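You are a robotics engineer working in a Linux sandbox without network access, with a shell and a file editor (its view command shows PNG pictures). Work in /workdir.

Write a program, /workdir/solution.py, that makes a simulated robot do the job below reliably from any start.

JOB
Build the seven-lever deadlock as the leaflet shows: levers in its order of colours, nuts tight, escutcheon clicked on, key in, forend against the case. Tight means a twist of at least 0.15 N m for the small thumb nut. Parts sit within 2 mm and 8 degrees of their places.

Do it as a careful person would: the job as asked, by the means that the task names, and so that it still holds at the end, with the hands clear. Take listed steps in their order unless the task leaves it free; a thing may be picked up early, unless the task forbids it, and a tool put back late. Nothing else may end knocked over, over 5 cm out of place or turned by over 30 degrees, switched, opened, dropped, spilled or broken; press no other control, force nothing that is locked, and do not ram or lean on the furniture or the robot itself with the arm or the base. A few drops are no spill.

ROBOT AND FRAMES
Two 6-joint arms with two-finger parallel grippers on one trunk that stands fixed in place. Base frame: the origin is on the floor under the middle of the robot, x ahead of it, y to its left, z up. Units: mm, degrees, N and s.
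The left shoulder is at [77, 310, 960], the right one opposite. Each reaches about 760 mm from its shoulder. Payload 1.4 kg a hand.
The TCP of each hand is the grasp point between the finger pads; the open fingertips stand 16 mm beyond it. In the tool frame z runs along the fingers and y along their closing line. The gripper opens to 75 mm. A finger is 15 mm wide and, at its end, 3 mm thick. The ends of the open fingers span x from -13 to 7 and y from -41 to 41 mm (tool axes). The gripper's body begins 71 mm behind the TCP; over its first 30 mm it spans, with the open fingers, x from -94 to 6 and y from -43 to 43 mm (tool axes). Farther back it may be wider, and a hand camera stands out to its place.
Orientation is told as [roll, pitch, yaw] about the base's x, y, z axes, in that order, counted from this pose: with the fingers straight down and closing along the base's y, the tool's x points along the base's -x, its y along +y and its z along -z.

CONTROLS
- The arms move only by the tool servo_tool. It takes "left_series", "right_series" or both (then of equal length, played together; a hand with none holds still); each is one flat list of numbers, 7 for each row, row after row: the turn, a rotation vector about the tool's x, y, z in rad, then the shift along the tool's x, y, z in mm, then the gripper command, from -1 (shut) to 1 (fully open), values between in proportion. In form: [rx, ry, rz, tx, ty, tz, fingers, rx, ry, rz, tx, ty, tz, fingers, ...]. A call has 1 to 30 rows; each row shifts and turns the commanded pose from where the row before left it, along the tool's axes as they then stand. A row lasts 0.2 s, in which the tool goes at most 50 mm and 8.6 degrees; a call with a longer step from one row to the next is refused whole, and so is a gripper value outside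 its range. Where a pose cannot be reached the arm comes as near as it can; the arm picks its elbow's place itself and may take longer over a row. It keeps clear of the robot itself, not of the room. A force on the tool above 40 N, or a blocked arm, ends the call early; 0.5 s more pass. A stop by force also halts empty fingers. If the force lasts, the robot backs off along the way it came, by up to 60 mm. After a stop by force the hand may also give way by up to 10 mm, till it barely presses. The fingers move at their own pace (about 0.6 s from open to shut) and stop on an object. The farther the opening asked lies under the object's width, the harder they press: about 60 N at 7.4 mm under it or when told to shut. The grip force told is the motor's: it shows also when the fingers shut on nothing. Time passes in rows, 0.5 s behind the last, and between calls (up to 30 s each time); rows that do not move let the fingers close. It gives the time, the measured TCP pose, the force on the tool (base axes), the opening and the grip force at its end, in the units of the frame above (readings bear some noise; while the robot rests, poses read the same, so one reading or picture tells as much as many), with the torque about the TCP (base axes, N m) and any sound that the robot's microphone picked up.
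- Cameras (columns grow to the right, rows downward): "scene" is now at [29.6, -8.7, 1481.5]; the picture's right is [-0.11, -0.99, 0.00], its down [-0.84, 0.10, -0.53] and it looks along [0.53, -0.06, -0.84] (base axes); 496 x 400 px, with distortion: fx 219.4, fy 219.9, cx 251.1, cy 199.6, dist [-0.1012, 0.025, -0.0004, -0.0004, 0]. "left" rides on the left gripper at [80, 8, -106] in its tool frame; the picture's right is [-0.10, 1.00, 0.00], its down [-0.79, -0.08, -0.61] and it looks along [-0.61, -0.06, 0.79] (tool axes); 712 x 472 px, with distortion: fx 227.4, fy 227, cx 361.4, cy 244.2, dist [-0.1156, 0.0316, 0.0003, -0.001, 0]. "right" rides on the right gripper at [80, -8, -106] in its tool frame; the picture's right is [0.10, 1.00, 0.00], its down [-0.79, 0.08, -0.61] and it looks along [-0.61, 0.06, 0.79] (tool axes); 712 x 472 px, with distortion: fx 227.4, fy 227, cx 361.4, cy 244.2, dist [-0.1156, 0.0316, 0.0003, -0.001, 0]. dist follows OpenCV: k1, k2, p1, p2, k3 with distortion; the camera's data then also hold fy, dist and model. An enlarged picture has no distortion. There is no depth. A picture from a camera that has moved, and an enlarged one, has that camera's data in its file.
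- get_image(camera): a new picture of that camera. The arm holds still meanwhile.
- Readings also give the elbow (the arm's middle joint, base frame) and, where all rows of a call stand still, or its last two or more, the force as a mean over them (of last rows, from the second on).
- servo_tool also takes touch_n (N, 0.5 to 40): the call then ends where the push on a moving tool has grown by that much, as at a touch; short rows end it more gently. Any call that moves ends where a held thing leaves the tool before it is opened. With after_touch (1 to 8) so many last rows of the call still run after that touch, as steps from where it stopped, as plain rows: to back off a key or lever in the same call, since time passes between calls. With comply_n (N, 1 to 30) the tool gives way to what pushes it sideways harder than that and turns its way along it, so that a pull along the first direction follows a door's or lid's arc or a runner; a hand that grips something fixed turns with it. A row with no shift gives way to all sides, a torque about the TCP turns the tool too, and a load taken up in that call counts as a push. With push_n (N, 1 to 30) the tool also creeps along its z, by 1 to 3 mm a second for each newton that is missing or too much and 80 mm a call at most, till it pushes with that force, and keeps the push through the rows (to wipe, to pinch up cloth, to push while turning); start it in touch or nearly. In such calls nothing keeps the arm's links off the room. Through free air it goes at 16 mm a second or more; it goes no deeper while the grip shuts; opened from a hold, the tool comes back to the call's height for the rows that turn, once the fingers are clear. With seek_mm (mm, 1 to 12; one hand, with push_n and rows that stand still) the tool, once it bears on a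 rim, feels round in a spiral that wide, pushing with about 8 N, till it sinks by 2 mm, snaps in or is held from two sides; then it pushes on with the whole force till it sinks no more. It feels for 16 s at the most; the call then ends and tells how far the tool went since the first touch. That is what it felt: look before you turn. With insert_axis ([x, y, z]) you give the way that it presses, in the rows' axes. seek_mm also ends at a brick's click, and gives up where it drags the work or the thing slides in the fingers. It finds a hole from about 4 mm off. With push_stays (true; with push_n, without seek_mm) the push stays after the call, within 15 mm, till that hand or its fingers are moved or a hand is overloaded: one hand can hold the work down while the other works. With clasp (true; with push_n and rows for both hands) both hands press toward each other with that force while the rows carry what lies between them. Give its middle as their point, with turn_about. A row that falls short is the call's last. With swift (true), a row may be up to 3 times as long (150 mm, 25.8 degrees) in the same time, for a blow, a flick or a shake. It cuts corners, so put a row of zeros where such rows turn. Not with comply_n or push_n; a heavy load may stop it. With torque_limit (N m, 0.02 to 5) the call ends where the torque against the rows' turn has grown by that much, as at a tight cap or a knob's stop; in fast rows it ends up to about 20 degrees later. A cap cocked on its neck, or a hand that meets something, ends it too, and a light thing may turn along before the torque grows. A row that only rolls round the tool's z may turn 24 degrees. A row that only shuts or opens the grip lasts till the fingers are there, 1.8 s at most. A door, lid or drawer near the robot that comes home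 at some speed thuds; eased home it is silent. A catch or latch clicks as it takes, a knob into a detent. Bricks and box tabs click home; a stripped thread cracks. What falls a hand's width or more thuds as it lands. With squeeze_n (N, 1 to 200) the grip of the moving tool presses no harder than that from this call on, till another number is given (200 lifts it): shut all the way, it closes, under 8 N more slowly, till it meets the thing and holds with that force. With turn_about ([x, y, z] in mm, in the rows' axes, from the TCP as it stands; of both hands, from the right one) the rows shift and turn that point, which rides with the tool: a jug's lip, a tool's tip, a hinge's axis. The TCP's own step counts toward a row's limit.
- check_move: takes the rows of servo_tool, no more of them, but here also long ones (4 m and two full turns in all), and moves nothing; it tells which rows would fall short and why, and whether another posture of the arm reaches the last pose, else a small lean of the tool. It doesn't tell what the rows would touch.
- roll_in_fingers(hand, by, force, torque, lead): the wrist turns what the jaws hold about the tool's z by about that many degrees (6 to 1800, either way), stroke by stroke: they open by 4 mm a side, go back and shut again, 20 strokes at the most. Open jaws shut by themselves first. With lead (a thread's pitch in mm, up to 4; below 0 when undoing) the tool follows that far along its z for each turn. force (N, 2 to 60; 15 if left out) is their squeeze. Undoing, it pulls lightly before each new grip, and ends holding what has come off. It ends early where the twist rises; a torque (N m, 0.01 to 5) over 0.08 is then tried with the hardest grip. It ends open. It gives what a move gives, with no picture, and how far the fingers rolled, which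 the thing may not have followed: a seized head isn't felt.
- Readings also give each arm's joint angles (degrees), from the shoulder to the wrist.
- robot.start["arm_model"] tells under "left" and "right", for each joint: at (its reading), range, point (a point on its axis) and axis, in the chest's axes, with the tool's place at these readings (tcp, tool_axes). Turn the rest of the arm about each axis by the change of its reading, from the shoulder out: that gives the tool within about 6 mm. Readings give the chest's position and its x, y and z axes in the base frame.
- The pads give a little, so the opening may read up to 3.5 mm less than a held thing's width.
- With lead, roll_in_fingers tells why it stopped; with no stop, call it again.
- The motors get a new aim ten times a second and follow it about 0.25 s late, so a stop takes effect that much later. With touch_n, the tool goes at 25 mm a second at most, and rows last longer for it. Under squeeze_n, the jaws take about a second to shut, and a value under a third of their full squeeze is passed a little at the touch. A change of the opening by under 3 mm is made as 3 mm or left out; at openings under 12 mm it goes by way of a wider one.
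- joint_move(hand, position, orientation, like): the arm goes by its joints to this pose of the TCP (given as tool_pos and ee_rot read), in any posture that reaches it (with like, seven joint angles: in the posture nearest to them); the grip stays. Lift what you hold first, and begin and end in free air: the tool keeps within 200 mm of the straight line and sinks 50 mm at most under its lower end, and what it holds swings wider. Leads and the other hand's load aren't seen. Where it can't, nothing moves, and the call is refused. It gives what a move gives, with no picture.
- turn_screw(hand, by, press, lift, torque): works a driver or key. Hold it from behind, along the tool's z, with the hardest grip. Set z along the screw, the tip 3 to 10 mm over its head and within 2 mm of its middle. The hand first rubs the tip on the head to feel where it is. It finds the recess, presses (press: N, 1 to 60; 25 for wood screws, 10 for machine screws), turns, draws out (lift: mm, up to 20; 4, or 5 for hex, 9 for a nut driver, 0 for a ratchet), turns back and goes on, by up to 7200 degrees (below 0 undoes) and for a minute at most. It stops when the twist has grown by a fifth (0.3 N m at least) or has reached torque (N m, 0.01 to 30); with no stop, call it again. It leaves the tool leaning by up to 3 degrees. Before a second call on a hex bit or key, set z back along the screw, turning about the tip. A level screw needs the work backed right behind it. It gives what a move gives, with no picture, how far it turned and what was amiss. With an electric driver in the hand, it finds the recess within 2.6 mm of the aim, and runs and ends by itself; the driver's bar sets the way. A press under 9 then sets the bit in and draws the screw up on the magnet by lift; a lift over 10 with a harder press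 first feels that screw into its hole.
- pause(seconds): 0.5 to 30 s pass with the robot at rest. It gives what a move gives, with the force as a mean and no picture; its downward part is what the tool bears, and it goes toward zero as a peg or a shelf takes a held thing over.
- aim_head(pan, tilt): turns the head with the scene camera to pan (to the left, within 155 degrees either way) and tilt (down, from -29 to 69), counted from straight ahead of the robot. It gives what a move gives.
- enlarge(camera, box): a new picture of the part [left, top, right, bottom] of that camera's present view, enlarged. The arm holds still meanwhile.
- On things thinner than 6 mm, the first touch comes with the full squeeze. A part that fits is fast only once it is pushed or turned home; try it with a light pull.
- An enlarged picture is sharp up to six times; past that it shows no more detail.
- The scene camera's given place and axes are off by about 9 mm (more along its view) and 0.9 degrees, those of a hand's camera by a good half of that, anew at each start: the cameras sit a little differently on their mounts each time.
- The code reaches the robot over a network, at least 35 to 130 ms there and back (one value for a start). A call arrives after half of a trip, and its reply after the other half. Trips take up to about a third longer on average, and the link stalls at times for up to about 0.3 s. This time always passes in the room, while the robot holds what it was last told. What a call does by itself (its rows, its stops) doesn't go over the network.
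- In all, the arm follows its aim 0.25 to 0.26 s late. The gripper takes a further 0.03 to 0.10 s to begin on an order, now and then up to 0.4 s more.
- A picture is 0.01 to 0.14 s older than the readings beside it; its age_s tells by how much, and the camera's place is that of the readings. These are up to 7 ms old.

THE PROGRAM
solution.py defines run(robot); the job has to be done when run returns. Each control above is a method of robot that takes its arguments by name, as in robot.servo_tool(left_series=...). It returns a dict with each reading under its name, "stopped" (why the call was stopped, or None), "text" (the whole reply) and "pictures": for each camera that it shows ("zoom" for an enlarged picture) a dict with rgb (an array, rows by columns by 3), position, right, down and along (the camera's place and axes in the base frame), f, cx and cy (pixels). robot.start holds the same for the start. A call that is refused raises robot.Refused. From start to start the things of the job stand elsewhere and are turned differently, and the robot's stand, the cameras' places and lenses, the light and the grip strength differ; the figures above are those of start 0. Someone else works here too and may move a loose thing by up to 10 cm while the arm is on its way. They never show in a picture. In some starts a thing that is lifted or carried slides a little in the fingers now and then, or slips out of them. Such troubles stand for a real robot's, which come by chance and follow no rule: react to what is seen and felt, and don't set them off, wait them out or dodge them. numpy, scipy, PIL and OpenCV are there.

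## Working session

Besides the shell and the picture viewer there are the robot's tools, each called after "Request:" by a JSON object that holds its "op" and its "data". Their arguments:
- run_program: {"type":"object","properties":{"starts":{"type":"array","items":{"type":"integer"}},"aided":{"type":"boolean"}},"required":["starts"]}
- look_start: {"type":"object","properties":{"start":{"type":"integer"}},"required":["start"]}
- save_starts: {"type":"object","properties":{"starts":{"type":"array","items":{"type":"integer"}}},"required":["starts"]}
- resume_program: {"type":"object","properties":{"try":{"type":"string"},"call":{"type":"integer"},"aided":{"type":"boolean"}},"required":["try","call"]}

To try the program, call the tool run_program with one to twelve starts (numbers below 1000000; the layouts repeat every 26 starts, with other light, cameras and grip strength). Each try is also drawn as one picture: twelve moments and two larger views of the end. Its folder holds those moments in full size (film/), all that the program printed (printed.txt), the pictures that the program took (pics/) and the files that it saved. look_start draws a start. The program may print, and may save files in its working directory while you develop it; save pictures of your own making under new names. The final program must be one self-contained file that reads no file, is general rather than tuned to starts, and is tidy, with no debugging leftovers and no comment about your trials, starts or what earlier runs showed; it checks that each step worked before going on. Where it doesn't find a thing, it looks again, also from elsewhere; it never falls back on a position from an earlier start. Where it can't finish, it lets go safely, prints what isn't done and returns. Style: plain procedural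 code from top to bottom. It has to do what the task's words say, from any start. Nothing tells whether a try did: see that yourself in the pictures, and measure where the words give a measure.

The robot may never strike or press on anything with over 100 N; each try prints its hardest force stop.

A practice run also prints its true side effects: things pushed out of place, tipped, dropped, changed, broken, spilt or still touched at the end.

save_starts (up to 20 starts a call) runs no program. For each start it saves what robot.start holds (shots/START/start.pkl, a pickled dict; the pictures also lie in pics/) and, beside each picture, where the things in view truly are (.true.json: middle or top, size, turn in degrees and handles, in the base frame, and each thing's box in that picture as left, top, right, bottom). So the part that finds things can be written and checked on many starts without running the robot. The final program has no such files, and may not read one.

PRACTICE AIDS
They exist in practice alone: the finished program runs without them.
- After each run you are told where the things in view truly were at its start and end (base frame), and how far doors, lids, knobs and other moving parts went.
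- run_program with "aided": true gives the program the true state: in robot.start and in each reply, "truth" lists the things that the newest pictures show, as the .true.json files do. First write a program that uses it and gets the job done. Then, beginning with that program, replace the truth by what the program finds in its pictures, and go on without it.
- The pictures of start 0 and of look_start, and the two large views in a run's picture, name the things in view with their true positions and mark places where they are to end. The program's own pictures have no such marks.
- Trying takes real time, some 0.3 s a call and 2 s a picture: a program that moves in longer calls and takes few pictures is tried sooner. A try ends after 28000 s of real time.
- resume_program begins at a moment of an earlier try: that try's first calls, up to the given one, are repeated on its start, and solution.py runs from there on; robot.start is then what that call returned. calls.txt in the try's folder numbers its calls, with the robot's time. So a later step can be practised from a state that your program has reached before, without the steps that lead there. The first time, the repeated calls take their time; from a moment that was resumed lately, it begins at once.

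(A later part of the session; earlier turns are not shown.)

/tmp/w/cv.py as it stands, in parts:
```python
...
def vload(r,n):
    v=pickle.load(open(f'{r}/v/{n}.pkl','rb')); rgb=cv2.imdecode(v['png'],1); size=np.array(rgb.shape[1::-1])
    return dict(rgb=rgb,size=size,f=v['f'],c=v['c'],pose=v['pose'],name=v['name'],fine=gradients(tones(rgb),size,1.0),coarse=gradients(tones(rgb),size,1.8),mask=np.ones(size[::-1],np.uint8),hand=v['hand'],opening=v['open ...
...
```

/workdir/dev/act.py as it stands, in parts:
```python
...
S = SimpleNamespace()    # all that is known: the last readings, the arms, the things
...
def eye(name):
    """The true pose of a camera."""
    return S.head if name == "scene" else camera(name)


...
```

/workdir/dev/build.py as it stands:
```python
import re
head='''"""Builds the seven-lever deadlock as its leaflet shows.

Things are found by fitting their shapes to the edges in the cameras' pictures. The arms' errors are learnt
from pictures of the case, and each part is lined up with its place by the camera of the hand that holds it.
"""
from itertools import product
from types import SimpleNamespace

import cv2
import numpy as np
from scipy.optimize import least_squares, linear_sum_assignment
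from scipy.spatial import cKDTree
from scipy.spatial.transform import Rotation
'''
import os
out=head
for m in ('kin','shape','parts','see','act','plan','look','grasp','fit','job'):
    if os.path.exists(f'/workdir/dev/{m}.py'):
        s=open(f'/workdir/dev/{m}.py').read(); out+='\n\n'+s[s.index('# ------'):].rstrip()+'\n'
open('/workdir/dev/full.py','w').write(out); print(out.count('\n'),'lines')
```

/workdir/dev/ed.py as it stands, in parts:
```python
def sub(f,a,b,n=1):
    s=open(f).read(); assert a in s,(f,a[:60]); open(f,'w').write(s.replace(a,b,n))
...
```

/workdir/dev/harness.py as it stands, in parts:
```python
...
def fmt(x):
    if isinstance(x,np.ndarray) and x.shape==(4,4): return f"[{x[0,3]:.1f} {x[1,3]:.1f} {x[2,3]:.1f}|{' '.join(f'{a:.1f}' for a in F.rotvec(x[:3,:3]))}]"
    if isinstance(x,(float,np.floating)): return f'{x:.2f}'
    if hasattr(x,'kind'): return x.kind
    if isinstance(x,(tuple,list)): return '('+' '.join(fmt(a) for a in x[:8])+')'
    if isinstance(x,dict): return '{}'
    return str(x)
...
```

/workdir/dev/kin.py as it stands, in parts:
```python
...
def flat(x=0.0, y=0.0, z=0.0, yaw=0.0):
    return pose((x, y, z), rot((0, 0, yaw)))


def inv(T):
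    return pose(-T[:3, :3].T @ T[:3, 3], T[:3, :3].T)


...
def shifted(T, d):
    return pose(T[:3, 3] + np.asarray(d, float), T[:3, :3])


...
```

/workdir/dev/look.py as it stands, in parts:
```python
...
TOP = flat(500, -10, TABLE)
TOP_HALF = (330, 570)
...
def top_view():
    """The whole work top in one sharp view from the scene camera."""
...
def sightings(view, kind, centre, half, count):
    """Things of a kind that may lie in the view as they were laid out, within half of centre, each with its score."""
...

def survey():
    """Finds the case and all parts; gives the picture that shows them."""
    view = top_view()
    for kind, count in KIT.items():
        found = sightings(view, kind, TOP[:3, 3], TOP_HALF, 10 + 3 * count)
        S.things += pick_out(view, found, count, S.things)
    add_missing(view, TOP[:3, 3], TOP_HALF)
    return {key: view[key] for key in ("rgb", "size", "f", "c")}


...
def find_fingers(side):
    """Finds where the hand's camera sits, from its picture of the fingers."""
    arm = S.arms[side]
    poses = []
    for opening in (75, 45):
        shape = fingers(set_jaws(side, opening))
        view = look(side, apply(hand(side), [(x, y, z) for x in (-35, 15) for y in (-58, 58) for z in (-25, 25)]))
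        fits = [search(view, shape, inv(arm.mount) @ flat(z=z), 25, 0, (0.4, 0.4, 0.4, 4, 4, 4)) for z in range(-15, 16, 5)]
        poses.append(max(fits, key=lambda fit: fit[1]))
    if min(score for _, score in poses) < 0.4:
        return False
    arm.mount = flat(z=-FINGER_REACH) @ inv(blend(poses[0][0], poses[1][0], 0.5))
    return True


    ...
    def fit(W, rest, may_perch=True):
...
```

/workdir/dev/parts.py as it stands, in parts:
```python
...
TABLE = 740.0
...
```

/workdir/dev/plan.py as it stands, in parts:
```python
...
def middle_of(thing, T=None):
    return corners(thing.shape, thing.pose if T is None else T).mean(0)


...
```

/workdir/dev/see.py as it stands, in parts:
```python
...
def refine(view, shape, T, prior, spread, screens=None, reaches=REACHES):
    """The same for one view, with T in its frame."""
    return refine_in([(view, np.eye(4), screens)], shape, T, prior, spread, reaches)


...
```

```bash
cd /workdir/dev; mkdir -p bak74; cp kin.py shape.py parts.py see.py act.py plan.py look.py grasp.py fit.py job.py bak74/
cat > e.py <<'E'
from ed import *
sub('look.py','''def survey():
    """Finds the case and all parts; gives the picture that shows them."""
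    view = top_view()
''','''def correct_distance(view):
    """Moves the scene camera's place along its view, by how large the case shows."""
    fits = [(np.eye(4), 0.0)]
    for case, farther in product(sightings(view, "case", TOP[:3, 3], TOP_HALF, 4), (-0.05, -0.025, 0, 0.025, 0.05)):
        T = shifted(case.seen, farther * middle_of(case, case.seen))
        fits.append(refine(view, case.shape, T, T, (0.7, 0.7, 3, 10, 10, 15)))
    T, score = max(fits, key=lambda fit: fit[1])
    if score > 0.5:
        S.head = view["pose"] = S.head @ flat(z=0.7 * (TABLE - (S.head @ T)[2, 3]) / S.head[2, 2])


def survey():
    """Finds the case and all parts; gives the picture that shows them."""
    view = top_view()
    correct_distance(view)
''')
sub('look.py','for z in range(-15, 16, 5)]','for z in range(-25, 26, 5)]')
E
python3 e.py; python3 build.py; cd /tmp/w; cat > n139.py <<'E'
from cv import *
for r in ('074_start139','059_start78','059_start70','074_start135','057_start44'):
    v=vload('/workdir/runs/'+r,3); S.head=H0=v['pose']; S.things=[]; S.stands=[]; S.working=S.watching=None
    F.top_view=lambda: v
    t0=time.time(); F.survey(); print(r,fmt(inv(H0)@S.head),len(S.things),[(t.kind[:3],round(float(t.score),2)) for t in S.things],round(time.time()-t0))
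E
python3 n139.py; cd /workdir/dev; ./lg.sh 74_132 'zzzz' 200 | tail -30
```

```text
2513 lines
074_start139 [-0.0 -0.0 30.2|0.0 0.0 0.0] 16 [('cas', 0.69), ('key', 0.64), ('for', 0.63), ('cov', 0.82), ('sli', 0.74), ('lev', 0.79), ('lev', 0.78), ('lev', 0.75), ('lev', 0.68), ('lev', 0.66), ('lev', 0.65), ('lev', 0.64), ('gui', 0.64), ('esc', 0.6), ('nut', 0.72), ('nut', 0.7)] 6
059_start78 [-0.0 0.0 21.2|0.0 0.0 0.0] 16 [('cas', 0.65), ('key', 0.73), ('for', 0.73), ('cov', 0.83), ('sli', 0.73), ('lev', 0.71), ('lev', 0.71), ('lev', 0.68), ('lev', 0.68), ('lev', 0.67), ('lev', 0.63), ('lev', 0.61), ('gui', 0.78), ('esc', 0.72), ('nut', 0.78), ('nut', 0.77)] 6
059_start70 [-0.0 0.0 -19.6|0.0 0.0 0.0] 16 [('cas', 0.65), ('key', 0.84), ('for', 0.77), ('cov', 0.84), ('sli', 0.78), ('lev', 0.79), ('lev', 0.76), ('lev', 0.76), ('lev', 0.73), ('lev', 0.72), ('lev', 0.69), ('lev', 0.62), ('gui', 0.81), ('esc', 0.76), ('nut', 0.82), ('nut', 0.8)] 5
074_start135 [0.0 0.0 -4.2|0.0 0.0 0.0] 16 [('cas', 0.7), ('key', 0.84), ('for', 0.82), ('cov', 0.86), ('sli', 0.77), ('lev', 0.71), ('lev', 0.7), ('lev', 0.66), ('lev', 0.66), ('lev', 0.64), ('lev', 0.63), ('lev', 0.61), ('gui', 0.65), ('esc', 0.68), ('nut', 0.82), ('nut', 0.73)] 5
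057_start44 [-0.0 0.0 -3.7|0.0 0.0 0.0] 16 [('cas', 0.62), ('key', 0.82), ('for', 0.78), ('cov', 0.78), ('sli', 0.77), ('lev', 0.78), ('lev', 0.73), ('lev', 0.73), ('lev', 0.69), ('lev', 0.68), ('lev', 0.64), ('lev', 0.62), ('gui', 0.83), ('esc', 0.78), ('nut', 0.79), ('nut', 0.75)] 5
474 v131 plan escutcheon right [0.0 -6.5 21.9|-105.4 -105.4 -36.3] 4.76 inf 39.60 [300.0 -60.0 740.0|0.0 0.0 60.0]
477 v132 locate escutcheon (0.69) [-2.8 7.0 0.1|0.1 -0.1 0.5]
477 v132 CHECKPOINT lost escutcheon real 1523
479 v133 bearings 0.77 [-3.1 -0.1 -5.4|0.0 0.1 0.2]
479 v133 lying escutcheon ((0.77 4.77 [179.6 -273.0 743.8|4.0 2.1 77.9]) (0.78 4.62 [179.5 -273.0 743.7|4.2 2.4 77.8]) (0.77 4.53 [179.5 -273.1 743.3|3.6 2.3 78.1]))
482 v134 confirm escutcheon [179.6 -273.0 743.8|4.0 2.1 77.9] ((0.78 3.04 [180.2 -271.5 743.7|-0.5 0.3 78.1]) (0.76 2.92 [179.8 -272.2 742.9|-0.4 0.2 78.9]))
482 v134 found again escutcheon [180.2 -271.5 740.0|0.0 0.0 78.1] False
482 v134 plan escutcheon right [1.3 -6.1 22.1|-93.8 -115.9 -30.5] 6.40 inf 39.60 [300.0 -60.0 740.0|0.0 0.0 15.0]
485 v135 locate escutcheon (0.72) [-2.0 4.5 1.5|-0.0 -0.1 -0.4]
485 v135 CHECKPOINT lost escutcheon real 1576
487 v136 bearings 0.78 [-2.7 0.6 -6.3|0.0 0.1 0.1]
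487 v136 lying escutcheon ((0.78 4.67 [179.3 -273.4 745.8|4.4 3.2 77.4]) (0.79 4.65 [179.4 -273.4 745.8|3.5 2.4 77.4]) (0.80 4.49 [179.3 -273.4 745.5|4.5 2.2 77.9]))
490 v137 confirm escutcheon [179.3 -273.4 745.8|4.4 3.2 77.4] ((0.78 3.03 [180.6 -271.3 744.1|-0.6 0.2 77.8]) (0.79 2.90 [180.5 -271.5 743.9|-1.0 0.4 78.0]))
490 v137 found again escutcheon [180.6 -271.3 740.0|0.0 0.0 77.8] False
490 v137 plan escutcheon right [0.0 -6.5 21.9|-105.4 -105.4 -36.3] 5.76 inf 33.60 [300.0 -60.0 740.0|0.0 0.0 60.0]
493 v138 locate escutcheon (0.68) [-2.1 5.4 1.5|0.3 -0.0 0.2]
493 v138 CHECKPOINT lost escutcheon real 1634
495 v139 bearings 0.79 [-1.8 0.4 -6.3|-0.0 0.1 -0.3]
495 v139 lying escutcheon ((0.78 4.74 [178.5 -273.5 746.1|3.8 1.9 78.0]) (0.78 4.58 [178.4 -273.4 746.1|4.3 2.2 78.1]) (0.78 4.57 [178.4 -273.5 746.2|3.9 2.7 77.7]))
498 v140 confirm escutcheon [178.5 -273.5 746.1|3.8 1.9 78.0] ((0.79 3.10 [180.3 -271.0 743.9|-0.4 0.4 77.4]) (0.79 2.96 [180.2 -271.3 743.7|-1.4 0.4 77.8]))
498 v140 found again escutcheon [180.3 -271.0 740.0|0.0 0.0 77.4] False
498 v140 plan escutcheon right [1.3 -6.1 22.1|-93.8 -115.9 -30.5] 6.40 inf 39.60 [300.0 -60.0 740.0|0.0 0.0 15.0]
501 v141 locate escutcheon (0.73) [-2.3 4.6 1.5|-0.1 -0.1 0.5]
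Traceback recent call last):
 File "/workdir/dev/full.py", line 2491, in run
   install(to_do[0])
   ~~~~~~~^^^^^^^^^^
 File "/workdir/dev/full.py", line 2292, in install
   raise Stuck(f"no hand can take the {thing.kind} to its place")
full.Stuck: hand can take the escutcheon to its place
```

```bash
cd /workdir/dev; cat grasp.py
```

```text
from look import *

# ---------------------------------------------------------------- choosing a grip and picking up
# For each kind: where the fingers go (x, y, height of their tips), the axis that they close along, the width there, and a cost.
GRIPS = {
    "guide": [(0, 0, 12, "x", 16, 0), (0, 0, 12, "y", 18, 0)],
    "slide": [(-5.5, 0, 11, "x", 4.9, 0), (-5.5, 0, 11, "y", 4.9, 2), (47, 0, 3, "y", 25.6, 1)],
    "lever": [(0, -2.5, -2, "x", 62, 0), (-8, 0, -2, "y", 24, 2), (23, 0, -2, "y", 24, 4), (-11, 0, 0.4, "y", 24, 3)],
    "cover": [(0, 0, -1.5, "y", 58, 0), (-15, 0, -1.5, "y", 58, 1), (15, 0, -1.5, "y", 58, 1)],
    "nut": [(0, 0, 3, "round", 20.5, 0)],
    "escutcheon": [(0, 0, 6.5, "x", 21.6, 0), (0, 0, 6.5, "y", 26.6, 1)],
    "key": [(0, 0, 52, "x", 3.7, 0)],
    "forend": [(0, y, 24, "x", 4, abs(y) / 20) for y in (-36, -28, -20, 34)],
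}
# For a part that lies turned over: the point that the pads close on, the axis that they close along, and the width there.
X_AXIS, Y_AXIS, Z_AXIS = np.eye(3)
SITES = {
    "guide": [((0, 0, 11), X_AXIS, 16), ((0, 0, 11), Y_AXIS, 18), ((0, 0, 11.25), Z_AXIS, 22.5),
              *[site for d in (-7, 7) for site in (((0, d, 11), X_AXIS, 16), ((d, 0, 11), Y_AXIS, 18))]],
    "slide": [((-5.5, 0, 17), X_AXIS, 4.9), ((36, 0, 6.6), Z_AXIS, 13.3), ((36, 0, -2), Y_AXIS, 25.6), ((-45, 0, -1), Y_AXIS, 20),
              *[((34, 0.9 * sign, 5.5), (0, 0.788 * sign, 0.616), 28.4) for sign in (-1, 1)]],
    "lever": [((23, 0, 1.3), Y_AXIS, 24), ((-11, 0, 1.3), Y_AXIS, 24), ((0, -2.5, 1.3), X_AXIS, 62),
              *[((x, y, 1.3), Z_AXIS, LEVER) for x in (0, -16, 22) for y in (-13, 13)]],
    "cover": [((x, 0, 2), Y_AXIS, 58) for x in (-25, 0, 25)],
    "nut": [((0, 0, 7), X_AXIS, 20.5), ((0, 0, 7), Y_AXIS, 20.5)],
    "escutcheon": [((0, 0, 8), X_AXIS, 21.6), ((0, 0, 8), Y_AXIS, 26.6)],
    "key": [((0, 0, 29), Y_AXIS, 5.5), ((0, 0, 59), Y_AXIS, 25.6), ((0, 0, 57), X_AXIS, 3.7)],
    "forend": [((0, -23.75, 13.75), Y_AXIS, 40.5), ((0, 33.75, 13.75), Y_AXIS, 20.5), ((0, -10, 17), Z_AXIS, 34)],
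}
TOPPLES = {"slide": (38, 0, 6.6), "nut": (0, 0, 7), "escutcheon": (0, 0, 8), "key": (0, 0, 59)}    # where a part on its side is pushed over
CLOSING = {"x": (90, -90), "y": (0, 180), "round": range(0, 360, 20)}
TIP_CORNERS = np.array([(-12.9, 0, 7), (-5.6, 0, 15.2), (-3, 0, 16), (5, 0, 16), (6.2, 0, 15.2)])
DROP = {"lever": 9.0, "cover": 4.0, "slide": 3.0, "nut": 8.0, "key": 23.0}    # how far above its seat a part may be let go
TIPPING = {"lever": 78, "cover": 78, "key": 70, "slide": 23, "forend": 2}    # from how many degrees off a rest a part still falls into it, if not 12
SHORT = {"forend": 7.0}    # how far short of its seat a part is let go, to be pushed home
LEANS = (0, -10, -17, -24, -31, -38, -45, -52, 12, 24, 31, 38)
GRIP_REACH = 650.0    # how far from under a shoulder a part on the top can be gripped
SQUEEZE = 40.0
HOVER = 35.0
BACK_OFF = 18.0


def grip_pose(yaw, lean, x, y, tip, roll=0.0):
    """The tool's pose that has the pads on the upright line through x, y and the lowest fingertips at the height tip."""
    G = tool_pose((0, 0, 0), yaw, lean) @ flat(yaw=roll) @ flat(-0.4, 0, -10)
    return shifted(G, (x, y, tip - apply(G, TIP_CORNERS)[:, 2].min()))


def lean_cost(lean):
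    return 0.04 * abs(lean) + 0.01 * max(abs(lean) - 20, 0) ** 2


def sites_of(thing, rest):
    """Where a part that lies in that rest can be held, as in GRIPS."""
    if rest[2, 2] == 1:
        return GRIPS[thing.kind]
    return [(*apply(rest, point) - (0, 0, 7.5), "xy"[int(abs(rest[1, :3] @ axis) > 0.5)], width, min(2 * k, 10))
            for k, (point, axis, width) in enumerate(SITES[thing.kind]) if abs(rest[2, :3] @ axis) < 0.1 and apply(rest, point)[2] > 0]


def grips_of(thing, rest, z, fine=False):
    """The ways to hold a part that lies in that rest at height z, each with the tool's pose in its frame; a skew grip only serves to carry it."""
    upright, grips = rest[2, 2] == 1, []
    twists = (0, -12, 12, -22, 22, -32, 32) if fine and (not upright or thing.kind in ("guide", "slide", "escutcheon")) else (0,)
    leans = (*range(-58, 33, 3), 34, 35, 36, 37, 38) if fine else LEANS if upright else (0, -20, 20, -35, -45, -51, 32)
    own = None if upright else maps_of([placed(thing.shape, TOP @ rest)])
    for x, y, tip, axis, width, cost in sites_of(thing, rest):
        tips = {max(tip, TABLE + 0.4 - z)} if z < TABLE + 0.1 or not thing.perched else {max(tip, -2), max(tip, 0.6)}
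        for low, yaw, lean in product(tips, CLOSING[axis], leans):
            if upright or hand_room(own, TOP @ grip_pose(yaw, lean, x, y, low), width + 1.5, "tight") > 0:
                grips += [SimpleNamespace(pose=inv(rest) @ grip_pose(yaw + twist, lean, x, y, low), width=width, skew=abs(twist),
                                          cost=cost + 2 * (low > min(tips)) + lean_cost(lean) * (1 if upright else 0.3) + 0.2 * abs(twist),
                                          grounded=0 < low < 0.5, seats=(upright or thing.kind == "key") and not twist) for twist in twists]
    return grips


def camera_rise(T):
    """How much higher than the fingers at T the hand's camera is."""
    return T[2, :3] @ (80, 0, -106)


def hover_over(T):
    """The pose above T from which the hand's camera looks well down on what lies there."""
    return shifted(T, (0, 0, max(HOVER, 95 - camera_rise(T))))


def dip_of(T, spare):
    """How much lower the lower finger of a tilted hand is for being open by spare; it slides up as it shuts."""
    return abs(T[2, 1]) * (spare / 2 + 3)


def openings(grip, T, maps):
    """The openings with which the fingers have room round a part, each with a cost."""
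    for spare, cost in ((18, 0), (12, 1), (9, 3), (26, 1)):
        opening, around = min(grip.width + spare, 75), maps[int(abs(T[2, 1]) > 0.3)]
        if min(hand_room(around, T, opening, "near") + dip_of(T, spare), hand_room(maps[1], T, grip.width, "tight") + dip_of(T, 0)) > 0.2:
            yield cost + dip_of(T, spare), opening


def pick_cost(side, grip, P, maps):
    """What speaks against taking a thing at P with that grip, and the opening for it."""
    T = P @ grip.pose
    cost = reach_cost(side, (T, hover_over(T)))
    for more, opening in openings(grip, T, maps) if cost < np.inf else ():
        if trunk_cost(side, T, opening) < np.inf:
            return cost + more + trunk_cost(side, T, opening), opening
    return np.inf, 0


def way_in(thing):
    """The direction from a part's seat to where it comes free."""
    return thing.seat[:3, 0 if thing.kind == "forend" else 2]


def release_height(maps, T, width):
    """How far above its seat a part has to be let go for the fingers to have room."""
    return max(-min(hand_room(maps, T, width + spare, "tight") for spare in (0, 3)), 0)


def seat_cost(side, grip, thing, maps):
    """What speaks against seating a thing with that grip, and the seat, turned as is best where it is round."""
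    best = (np.inf, thing.seat)
    for yaw in () if not grip.seats else CLOSING["round"] if thing.kind == "nut" else (0,):
        seat = thing.seat @ flat(yaw=yaw)
        T, entry = (shifted(seat @ grip.pose, way_in(thing) * d) for d in (SHORT.get(thing.kind, 0), thing.clear + 4))
        cost = reach_cost(side, (T, entry, shifted(entry, (0, 0, 15)))) + max(-camera_rise(T), 0)
        if cost < best[0] and camera_rise(T) > (-45 if thing.kind == "key" else -9):
            drop = release_height(maps, T, grip.width)
            tight = max(-hand_room(maps, T, grip.width + 3, "near") - drop, 0)
            if drop < DROP.get(thing.kind, 0.5):
                best = min(best, (cost + 0.8 * drop + 0.1 * min(tight, 20), seat), key=lambda option: option[0])
    return best


def free_spots(thing, top):
    """Places among the kit's things where the bare top has room for a part and a hand, those near the lock and the part first."""
    size = np.linalg.norm(np.ptp(corners(thing.shape, np.eye(4)), axis=0)) / 2
    room = bare_room(top)
    spots = [np.array(p) for p in product(range(240, 620, 30), range(-420, 421, 30)) if cv2.pointPolygonTest(S.ground, p, True) > size / 2]
    spots = [p for p in spots if map_at(room, p[None]) > size + 16]
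    spots = sorted(spots, key=lambda p: np.linalg.norm(p - (370, thing.seat[1, 3])) + 0.5 * np.linalg.norm(p - thing.pose[:2, 3]))
    return [flat(*spot, TABLE, yaw) for spot in spots[:12] + spots[12::4] for yaw in range(0, 360, 15)]


def lay_pose(thing, held, width, rest):
    """The pose on a level top, with the hand clear of it, from which a part that is held so settles into that rest; None where there is none."""
    own, axis = thing.shape["quads"].reshape(-1, 3), np.cross((rest @ held)[:3, 2], (0, 0, -1))
    tips = both_sides(TIP_CORNERS, width + 7)
    falls = thing.kind in ("key", "lever") and not is_squat(thing, rest)
    for angle in () if falls else range(TIPPING.get(thing.kind, 12) + 1):
        P = pose(R=rot(angle * axis / (np.linalg.norm(axis) + 1e-6))) @ rest
        points = apply(P, own)
        P = shifted(P, -np.r_[points[:, :2].min(0) / 2 + points[:, :2].max(0) / 2, points[:, 2].min()])
        if bulk(P @ held, width + 12)[:, 2].min() > 0 and apply(P @ held, tips)[:, 2].min() > (-3.5 if abs((P @ held)[2, 1]) < 0.3 else 0):
            return P
    return None


def lay_cost(side, T, opening, maps):
    """What speaks against laying the held thing down with the hand at T."""
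    cost = reach_cost(side, (T, shifted(T @ flat(z=-BACK_OFF), (0, 0, 30))))
    if cost < np.inf and hand_room(maps, shifted(T, (0, 0, 4)), opening, "near") > 0:
        return cost + trunk_cost(side, T @ flat(z=-BACK_OFF), opening)
    return np.inf


def onward_grips(thing, rest, maps):
    """Each hand's best grips on a part that lies in that rest on the top, by which it can be seated or turned nearer to upright."""
    alone = (maps_of([placed(thing.shape, TOP @ rest)]), maps_of([ROBOT]))
    grips = [grip for grip in grips_of(thing, rest, TABLE) if any(openings(grip, TOP @ rest @ grip.pose, alone))]
    better = [R for R in RESTS[thing.kind] if R[2, 2] > rest[2, 2] + 0.1]
    turns = [[15 * (2 - R[2, 2]) for R in better if lay_pose(thing, grip.pose, grip.width, R) is not None] for grip in grips]
    options = []
    for side in SIGN:
        costs = [(grip.cost + min([seat_cost(side, grip, thing, maps)[0], *turn]), side, grip) for grip, turn in zip(grips, turns)]
        options += [option for option in sorted(costs, key=lambda option: option[0])[:6] if option[0] < np.inf]
    return options


def plan_by_spot(thing, picks, maps):
    """The best of the picks with a pose on the top from which another grip takes the part further; None where there is none."""
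    spots, options, now = free_spots(thing, maps[1]["tight"]), [], rest_of(thing)
    for rest in RESTS[thing.kind]:
        gain = rest[2, 2] - now[2, 2]
        lays = [(plan, lay_pose(thing, plan.grip.pose, plan.grip.width, rest)) for plan in picks if gain > -0.1]
        lays = [(plan, P) for plan, P in lays if P is not None][:16]
        onward = onward_grips(thing, rest, maps[1]) if lays else []
        for L in spots if onward else ():
            after = min([cost + pick_cost(side, grip, L @ rest, maps)[0] for cost, side, grip in onward] + [35 if gain > 0.1 else np.inf])
            for plan, P in lays if after < np.inf else ():
                cost = after - 40 * gain + plan.here + lay_cost(plan.side, L @ P @ plan.grip.pose, plan.opening, maps[1])
                if cost < np.inf:
                    options.append((cost, L @ P, plan))
                    break
    if not options:
        return None
    _, spot, plan = min(options, key=lambda option: option[0])
    plan.spot = spot
    return plan


def plan_for(thing, fine=False):
    """The best grip that takes the thing to its seat, or else to a spot on its way there; None where there is none."""
    wide, rest, picks = 5 if fine else 10, rest_of(thing), []
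    maps = [height_maps(without, wide) for without in (None, thing)]
    for side in SIGN:
        for grip in grips_of(thing, rest, (thing.pose @ inv(rest))[2, 3], fine):
            cost, opening = pick_cost(side, grip, thing.pose, maps)
            if cost < np.inf:
                cost += grip.cost + 4 * sum(side == other and gap(grip.pose, G)[1] < 20 for other, G in thing.missed)
                there, seat = seat_cost(side, grip, thing, maps[1])
                picks.append(SimpleNamespace(side=side, grip=grip, opening=opening, seat=seat, spot=None, here=cost, there=there, wide=wide))
    best = min(picks, key=lambda plan: plan.here + plan.there + (plan.side != S.working), default=None)
    if best and best.there == np.inf:
        best = plan_by_spot(thing, sorted(picks, key=lambda plan: plan.here), maps)
    return best if best or fine else plan_for(thing, True)


def way_out(side, thing):
    """The sideways shift after which the held thing can rise without catching on something taller."""
    maps = height_maps()
    own = apply(thing.pose, surface(thing.shape["quads"], 2.0))
    own[:, 2] = own[:, 2].max()
    if headroom(maps["near"], own) < 0:
        ring = [np.array([np.cos(a), np.sin(a), 0]) for a in np.arange(12) * np.pi / 6]
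        for shift in (length * way for length in range(4, 30, 4) for way in ring):
            free = all(headroom(maps["near"], own + shift + 3 * way) > 0 for way in ring[::3])
            if free and hand_room(maps, shifted(hand(side), shift + (0, 0, 3)), S.width, "near") > 0:
                return shift
    return np.zeros(3)


def pick(thing, plan):
    """Takes the thing as planned; False where it is not where the plan has it, or was not caught."""
    side, grip, expected = plan.side, plan.grip, thing.pose
    S.arms[side].opening = plan.opening
    try:
        travel(side, hover_over(thing.pose @ grip.pose))
    except Stuck:
        thing.missed += [(side, grip.pose)] * 2
        return False
    if not locate(side, thing):
        find_again(thing)
        return False
    mm, degrees = gap(expected, thing.pose)
    maps = [height_maps(without, plan.wide) for without in (None, thing)]
    if mm > 6 or degrees > 8 or pick_cost(side, grip, thing.pose, maps)[1] < plan.opening:
        if mm < 6 and degrees < 8:
            thing.missed.append((side, grip.pose))
        return False
    T = thing.pose @ grip.pose
    dip = dip_of(T, plan.opening - grip.width)
    caught = move(side, shifted(T, (0, 0, 14 + dip)), within=2.0) and move(side, shifted(T, (0, 0, dip)), 3, within=1.3)
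    if caught:
        if dip > 0.3:
            glide(side, line(side, hand(side), shifted(T, (0, 0, -1)), 2), free=False)
        elif grip.grounded:
            glide(side, line(side, T, shifted(T, (0, 0, -5)), 2), free=False)
            place_hand(side, shifted(hand(side), (0, 0, apply(T, TIP_CORNERS)[:, 2].min() - 0.4 - apply(hand(side), TIP_CORNERS)[:, 2].min())))
        note("at grip", inv(T) @ hand(side))
        S.in_hand = inv(hand(side)) @ T @ inv(grip.pose)
        S.width = set_jaws(side, 0, SQUEEZE)
        note("gripped", S.width, grip.width)
        caught = max(grip.width - 4, 0.8) < S.width < grip.width + 3 + 0.3 * grip.skew
    if not caught:
        thing.missed.append((side, grip.pose))
        set_jaws(side, plan.opening)
        move(side, hover_over(T))
        if len(thing.missed) % 2 == 0:
            find_again(thing)
        return False
    S.in_hand = shifted(S.in_hand, (0, (inv(grip.pose) - S.in_hand)[1, 3], 0))
    if thing.stand is not None:
        S.stands.append(placed(thing.stand, thing.pose))
    S.held, thing.home, thing.stand = thing, thing.pose, None
    aside = way_out(side, thing)
    if aside.any():
        note("way out", aside)
        glide(side, line(side, shifted(hand(side), (0, 0, 3)), shifted(hand(side), aside + (0, 0, 3)), 2), free=False)
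    move(side, shifted(hand(side), (0, 0, 30 if thing.kind == "key" else 16)), 4)
    if grip.seats and thing.kind not in ON_EDGE:
        find_in_hand([look(side, corners(thing.shape, held_pose(), 10))])
    return True


def let_go(side, maps, most_rise=0.0, back_off=0.0):
    """Takes the load off, rises till the fingers have room, opens them as far as there is room, and lifts the hand clear."""
    start, width = hand(side), S.width + 1.0
    glide(side, [joints(side)] * 2, free=False)
    wanted, rise = min(-finger_room(maps["tight"], start, width + 3), most_rise), 0.0
    for _ in range(4):
        short = wanted - (hand(side) - start)[2, 3]
        if wanted > 0.3 and short > 0.3:
            rise += short
            glide(side, line(side, hand(side), shifted(start, (0, 0, min(rise, wanted + 4))), 1), free=False)
    T, thing = hand(side), S.held
    thing.pose, S.held = T @ S.in_hand, None
    spare = max(s for s in (3, 5, 8, 12) if s == 3 or min(finger_room(maps["tight"], T, width + d + 1) for d in (s / 2, s)) > -0.3)
    note("let go", wanted, (T - start)[2, 3], spare)
    set_jaws(side, width - 0.4 + spare)
    if back_off and tilt_of(T) < 160:
        T = T @ flat(z=-back_off)
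        move(side, T, 2)
    move(side, shifted(T, (0, 0, 30)), 4)


def set_down(side, spot=None):
    """Puts the held thing on the bare top, in the given pose or wherever there is room."""
    thing, maps = S.held, height_maps()
    if spot is None:
        lays = [P for P in (lay_pose(thing, inv(S.in_hand), S.width, rest) for rest in RESTS[thing.kind]) if P is not None]
        spots = [L @ lays[0] for L in free_spots(thing, maps["tight"])] if lays else []
        spot = min(spots, key=lambda P: lay_cost(side, P @ inv(S.in_hand), S.width + 12, maps), default=thing.home)
    T = spot @ inv(S.in_hand)
    T = shifted(T, (0, 0, max(TABLE - apply(T, TIP_CORNERS)[:, 2].min(), 0)))
    travel(side, shifted(T, (0, 0, 15)))
    move(side, shifted(T, (0, 0, 8)), 2, within=1.5)
    for start, end in ((8, 1), (1, -3), (-3, -7), (-7, -11), (-11, -15)):
        glide(side, line(side, shifted(T, (0, 0, start)), shifted(T, (0, 0, end)), 2), free=False)
        if (hand(side) - T)[2, 3] > end + 3.5:
            break
    note("set down", thing, inv(T) @ hand(side))
    place_hand(side, shifted(hand(side), (0, 0, (T - hand(side))[2, 3])))
    let_go(side, maps, back_off=BACK_OFF)
    if tilt_of(thing.pose @ inv(rest_of(thing))) > 25 or not is_squat(thing, rest_of(thing)):
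        find_again(thing)
    else:
        put_level(thing)


def sweeps(thing, top):
    """Ways for the fingertips that draw a far part nearer, tip one off its side, or drag it toward free room: a cost, the start and the shift."""
    own, normal = apply(thing.pose, surface(thing.shape["quads"], 2.0)), thing.pose[:3, 0 if thing.kind == "key" else 2]
    middle, room = apply(thing.pose, TOPPLES[thing.kind]) if thing.kind in TOPPLES else own.mean(0), bare_room(top)
    level = normal * (1, 1, 0) / (np.linalg.norm(normal[:2]) + 1e-9)
    out = (middle - (80, np.copysign(300, middle[1]), 0)) * (1, 1, 0) / GRIP_REACH
    if np.linalg.norm(out) > 1:
        behind = middle + out * (((own - middle) @ out).max() + 4)
        ways = [(np.r_[behind[:2], max(own[:, 2].max() - 8, TABLE + 1)], rot((0, 0, yaw)) @ out * -75) for yaw in (0, -20, 20)]
    elif thing.kind in TOPPLES and abs(normal[2]) < 0.85:
        middle[2] = own[:, 2].max() - 17
        ways = [(middle - 27 * way, 48 * way + (0, 0, 20)) for way in (-level, level)[:1 + (thing.kind == "key")]]
    else:
        spots = own[list({np.argmax(own[:, 2] - 0.7 * np.linalg.norm((own - p)[:, :2], axis=1)) for p in (middle, middle_of(thing))})]
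        ways = [(spot - (0, 0, 4), length * flat(yaw=yaw)[:3, 0]) for spot, length, yaw in product(spots, (10, 20, 35), range(0, 360, 30))]
    ways = [way for way in ways if min(headroom(top, own + s * way[1]) for s in (0.3, 0.6, 1)) > min(headroom(top, own), 0) - 1.5]
    ways = [way for way in ways if cv2.pointPolygonTest(S.ground, (middle + way[1])[:2], True) > -20 or way[1] @ (TOP[:3, 3] - middle) > 0]
    return [(0.05 * abs(middle[0] + shift[0] - 400) - map_at(room, own + shift).clip(0, 20).mean(), start, shift) for start, shift in ways]


def nudge(thing):
    """Shifts a part that no grip fits with the shut fingers, where they have room for that."""
    maps, options = height_maps(thing), []
    slants = ((0, 0), (-20, 0), (-40, 0), (36, 0), *product((-38, -58, -64, 58), (-90, 90)))
    for (cost, start, shift), side, yaw, (lean, roll) in product(sweeps(thing, maps["tight"]), SIGN, range(-120, 121, 20), slants):
        T = grip_pose(yaw, lean, *start, roll)
        poses = [shifted(T, s * shift + (0, 0, 4)) for s in (0, 0.3, 0.6, 1)]
        cost += reach_cost(side, (hover_over(T), T, poses[-1])) + max(trunk_cost(side, P, 30) for P in poses) + lean_cost(lean)
        if cost < np.inf and min(hand_room(maps, P, 0, "near") for P in poses) > 0:
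            options.append((cost + abs(T[:3, 0] @ shift) / 15, side, T, shift))
    if options:
        _, side, T, shift = min(options, key=lambda option: option[0])
        note("nudge", thing, side, T, shift)
        S.arms[side].opening, expected = 20.0 if abs(T[2, 1]) > 0.5 else 30.0, middle_of(thing)
        travel(side, hover_over(T))
        if locate(side, thing):
            T = shifted(T, middle_of(thing) - expected)
            set_jaws(side, 0)
            move(side, shifted(T, (0, 0, 12)), 4, within=1.5)
            glide(side, line(side, hand(side), T, 2) + line(side, T, shifted(T, shift), 2.5), free=False)
            glide(side, [joints(side)] * 2, free=False)
            move(side, shifted(hand(side), (0, 0, 30)), 4)
            thing.pose = shifted(thing.pose, shift * (0.7, 0.7, 0))
```

```bash
cd /workdir/dev; cat plan.py
```

```text
from act import *

# ---------------------------------------------------------------- room for the hands
CELL = 0.5
MAP_LOW, MAP_SIZE = np.array([0.0, -750.0]), np.array([2000, 3000])
PARK = {"left": tool_pose((250, 410, 980)), "right": tool_pose((250, -470, 980))}


def surface(quads, step):
    """Points spread over faces."""
    points = []
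    for a, b, c, d in quads:
        n, m = (int(max(np.linalg.norm(p), np.linalg.norm(q)) / step) + 2 for p, q in ((b - a, c - d), (d - a, c - b)))
        u, v = (g.reshape(-1, 1) for g in np.meshgrid(np.linspace(0, 1, n), np.linspace(0, 1, m)))
        points.append((a + u * (b - a)) * (1 - v) + (d + u * (c - d)) * v)
    return np.unique(np.concatenate(points).round(1), axis=0)


FINGER_POINTS = surface(SHAPES["finger"]["quads"], 2.0)
FINGER_POINTS[:, 0] -= np.clip(-3 - FINGER_POINTS[:, 0] / 2, 0, 2)
ROOT_POINTS = surface(block(-96, 6, 1.5, 23, -71, -56)["quads"], 12.0)
HAND_CAMERA = placed(block(-11, 11, -32, 32, -23, 0), pose((80, 0, -106), rot((0, -37.5, 0))))
BODY = join(block(-94, 6, -43, 43, -101, -71), block(-94, 6, -50, 50, -250, -101), block(6, 85, -32, 32, -135, -118), HAND_CAMERA)
BODY_POINTS = surface(BODY["quads"], 12.0)


def of_kind(*kinds):
    return [thing for thing in S.things if thing.kind in kinds]


def looks(thing):
    """The thing with its stand as a camera sees it: the cover hides nothing."""
    shape = {**thing.shape, "quads": thing.shape["quads"][:0]} if thing.kind == "cover" else thing.shape
    return shape if thing.stand is None else join(shape, thing.stand)


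def rest_of(thing):
    """The rest that is nearest to how a part lies."""
    return max(RESTS[thing.kind], key=lambda rest: rest[2, :3] @ thing.pose[2, :3])


def is_squat(thing, rest):
    """Whether a part lies steadily in that rest, rather than standing on a narrow side."""
    size = np.ptp(apply(rest, thing.shape["quads"]), axis=(0, 1))
    return size[2] < 1.5 * size[:2].min()


def middle_of(thing, T=None):
    return corners(thing.shape, thing.pose if T is None else T).mean(0)


def maps_of(shapes, wide=10):
    """The heights of shapes over the top, in tenths of a mm: as they are, widened by 2.5 mm, and widened by wide."""
    quads = np.concatenate([shape["quads"] for shape in shapes])
    quads = quads[np.cross(quads[:, 2] - quads[:, 0], quads[:, 3] - quads[:, 1])[:, 2] > 1e-3]
    for _ in range(8):
        steep = np.abs(quads[:, [0, 3], 2] - quads[:, [1, 2], 2]).max(1) > 1.5
        a, b, c, d = quads[steep].transpose(1, 0, 2)
        halves = [np.stack([a, (a + b) / 2, (c + d) / 2, d], 1), np.stack([(a + b) / 2, b, c, (c + d) / 2], 1)]
        quads = np.roll(np.concatenate([quads[~steep], *halves]), 1, 1)
    top = np.zeros(MAP_SIZE[::-1], np.uint16)
    for quad in quads[np.argsort(quads[..., 2].max(1))]:
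        cv2.fillConvexPoly(top, np.int32((quad[:, :2] - MAP_LOW) / CELL * 8), max(10 * (quad[:, 2].max() - TABLE), 0), shift=3)
    disc = cv2.getStructuringElement(cv2.MORPH_ELLIPSE, (11, 11))
    return {"tight": top, "near": cv2.dilate(top, disc), "wide": cv2.dilate(top, np.ones((int(2 * wide / CELL) + 1,) * 2, np.uint8))}


def height_maps(without=None, wide=10):
    """The heights of all that stands on the top."""
    shapes = [ROBOT, *S.stands, *[placed(WALL, t.pose) for t in of_kind("case")]]
    shapes += [placed(t.stand, t.pose) for t in S.things if t.stand is not None]
    shapes += [placed(t.shape, t.pose) for t in S.things if t is not without and t is not S.held]
    return maps_of(shapes + [placed(GUIDE_ROOM, t.pose) for t in of_kind("guide") if t.built], wide)


def bare_room(top):
    """A map of how far the top is bare all round."""
    return cv2.distanceTransform(np.uint8(top == 0), cv2.DIST_L2, 3) * CELL


def map_at(grid, points):
    i = np.clip(np.round((points[:, :2] - MAP_LOW) / CELL).astype(int), 0, MAP_SIZE - 1)
    return grid[i[:, 1], i[:, 0]]


def heights_at(top, points):
    return TABLE + map_at(top, points) / 10


def headroom(top, points):
    """How far the points could be lowered before one of them meets something."""
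    return (points[:, 2] - heights_at(top, points)).min()


def hover(top, points):
    """How far a part's points are above what they lie on, but for a few that may lie against or under something higher."""
    over = points[:, 2] - heights_at(top, points)
    sunk = over < -11
    return over[~sunk].min() if sunk.mean() < 0.12 else over.min()


def both_sides(points, opening):
    """Points of one finger, for both fingers at that opening."""
    points = points + (0, opening / 2, 0)
    return np.concatenate([points, points * (1, -1, 1)])


def bulk(T, opening):
    """Points on the hand behind its fingers, with a margin below them."""
    return apply(T, np.concatenate([BODY_POINTS, both_sides(ROOT_POINTS, opening)])) - (0, 0, 4)


def finger_room(top, T, opening):
    return headroom(top, apply(T, both_sides(FINGER_POINTS, opening)))


def hand_room(maps, T, opening, margin):
    """How far the hand could be lowered from T before it meets something."""
    return min(finger_room(maps[margin], T, opening), headroom(maps["wide"], bulk(T, opening)))


def reach_cost(side, poses):
    """What speaks against the arm's posture at these poses: joints near their ends, and a straight elbow."""
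    q = np.array([inverse(side, T) for T in poses])
    room = min(joint_room(q), joint_room(q - S.arms[side].usual))
    return np.inf if room < 4 else 0.4 * max(13 - room, 0) + 0.1 * max(54 - q[:, 2].min(), 0)


def trunk_cost(side, T, opening):
    """What speaks against the hand being at T, where the robot, going by its own readings, keeps it off the trunk."""
    own = forward(side, inverse(side, T) - S.arms[side].usual)
    outer = [(x, y * (opening / 2 + 23), -48) for x in (-66, 6.5) for y in (-1, 1)] + [(x, y, -71) for x in (-100, 6) for y in (-52, 52)]
    points = np.vstack([apply(own, outer), [p for p in corners(HAND_CAMERA, own, 6) if p[2] < TRUNK_Z] or own[:3, 3]])
    room = points[:, 0].min() - TRUNK_X
    return np.inf if room < 5 else 0.2 * max(20 - room, 0)


def way_over(side, start, T, margin):
    """Joint angles from start to T that clear everything on the top by the margin; a held part is kept as low as that allows."""
    maps, opening = height_maps(), max(S.arms[side].opening, S.now[side + "_opening"])
    laden = S.held is not None and side == S.working
    load = apply(S.in_hand, surface(S.held.shape["quads"], 8.0)) if laden else np.zeros((1, 3))
    for height in TABLE + np.arange(20, 320, 15):
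        A, B = (shifted(P, (0, 0, max(height - P[2, 3], 0))) for P in (start, T))
        a, b = (np.clip(inverse(side, P, Q_LOW[2] + 4), Q_LOW + 4, Q_HIGH - 4) for P in (A, B))
        mm, degrees = gap(A, B)
        shares = np.r_[0, eased(2 * int(max(mm / (18 if laden else 24), degrees / 4.5, abs(b - a).max() / 5)) + 4)]
        poses = np.array([forward(side, a + s * (b - a)) for s in shares])
        room = np.array([min(hand_room(maps, P, opening, "wide"), headroom(maps["wide"], apply(P, load))) - margin for P in poses])
        if room.min() > 0:
            break
    if laden:
        room[[0, -1]] = np.minimum(room[[0, -1]], ((A - start)[2, 3], (B - T)[2, 3]))
        apart = np.linalg.norm(poses[:, None, :2, 3] - poses[:, :2, 3], axis=2)
        poses[:, 2, 3] -= (room.clip(0) + 0.8 * (apart - 15).clip(0)).min(1)
    up, down = (line(side, P, Q, 14) if gap(P, Q)[0] > 1 else [] for P, Q in ((start, poses[0]), (poses[-1], T)))
    return up + [inverse(side, P) for P in poses[2::2]] + down


def go_over(side, T, margin):
    """Takes the hand, and what it holds, over everything to T."""
    arm = S.arms[side]
    arm.offset = arm.usual
    for _ in range(3):
        if arm.lost:
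            arm.lost = False
            glide(side, line(side, hand(side), shifted(hand(side), (0, 0, 15)), 8))
            anchor(side)
        if glide(side, way_over(side, hand(side), T, margin)):
            return
    raise Stuck(f"the {side} arm is stopped on its way")


def travel(side, T, margin=12.0):
    """Takes a hand to T to work there; the other one makes room first."""
    for other in {S.watching, S.working if S.working != side else None} - {None}:
        go_over(other, PARK[other], 25)
    S.working, S.watching = side, None
    go_over(side, T, margin)


def park():
    if S.working:
        travel(S.working, PARK[S.working], 25)
    S.working = None
```

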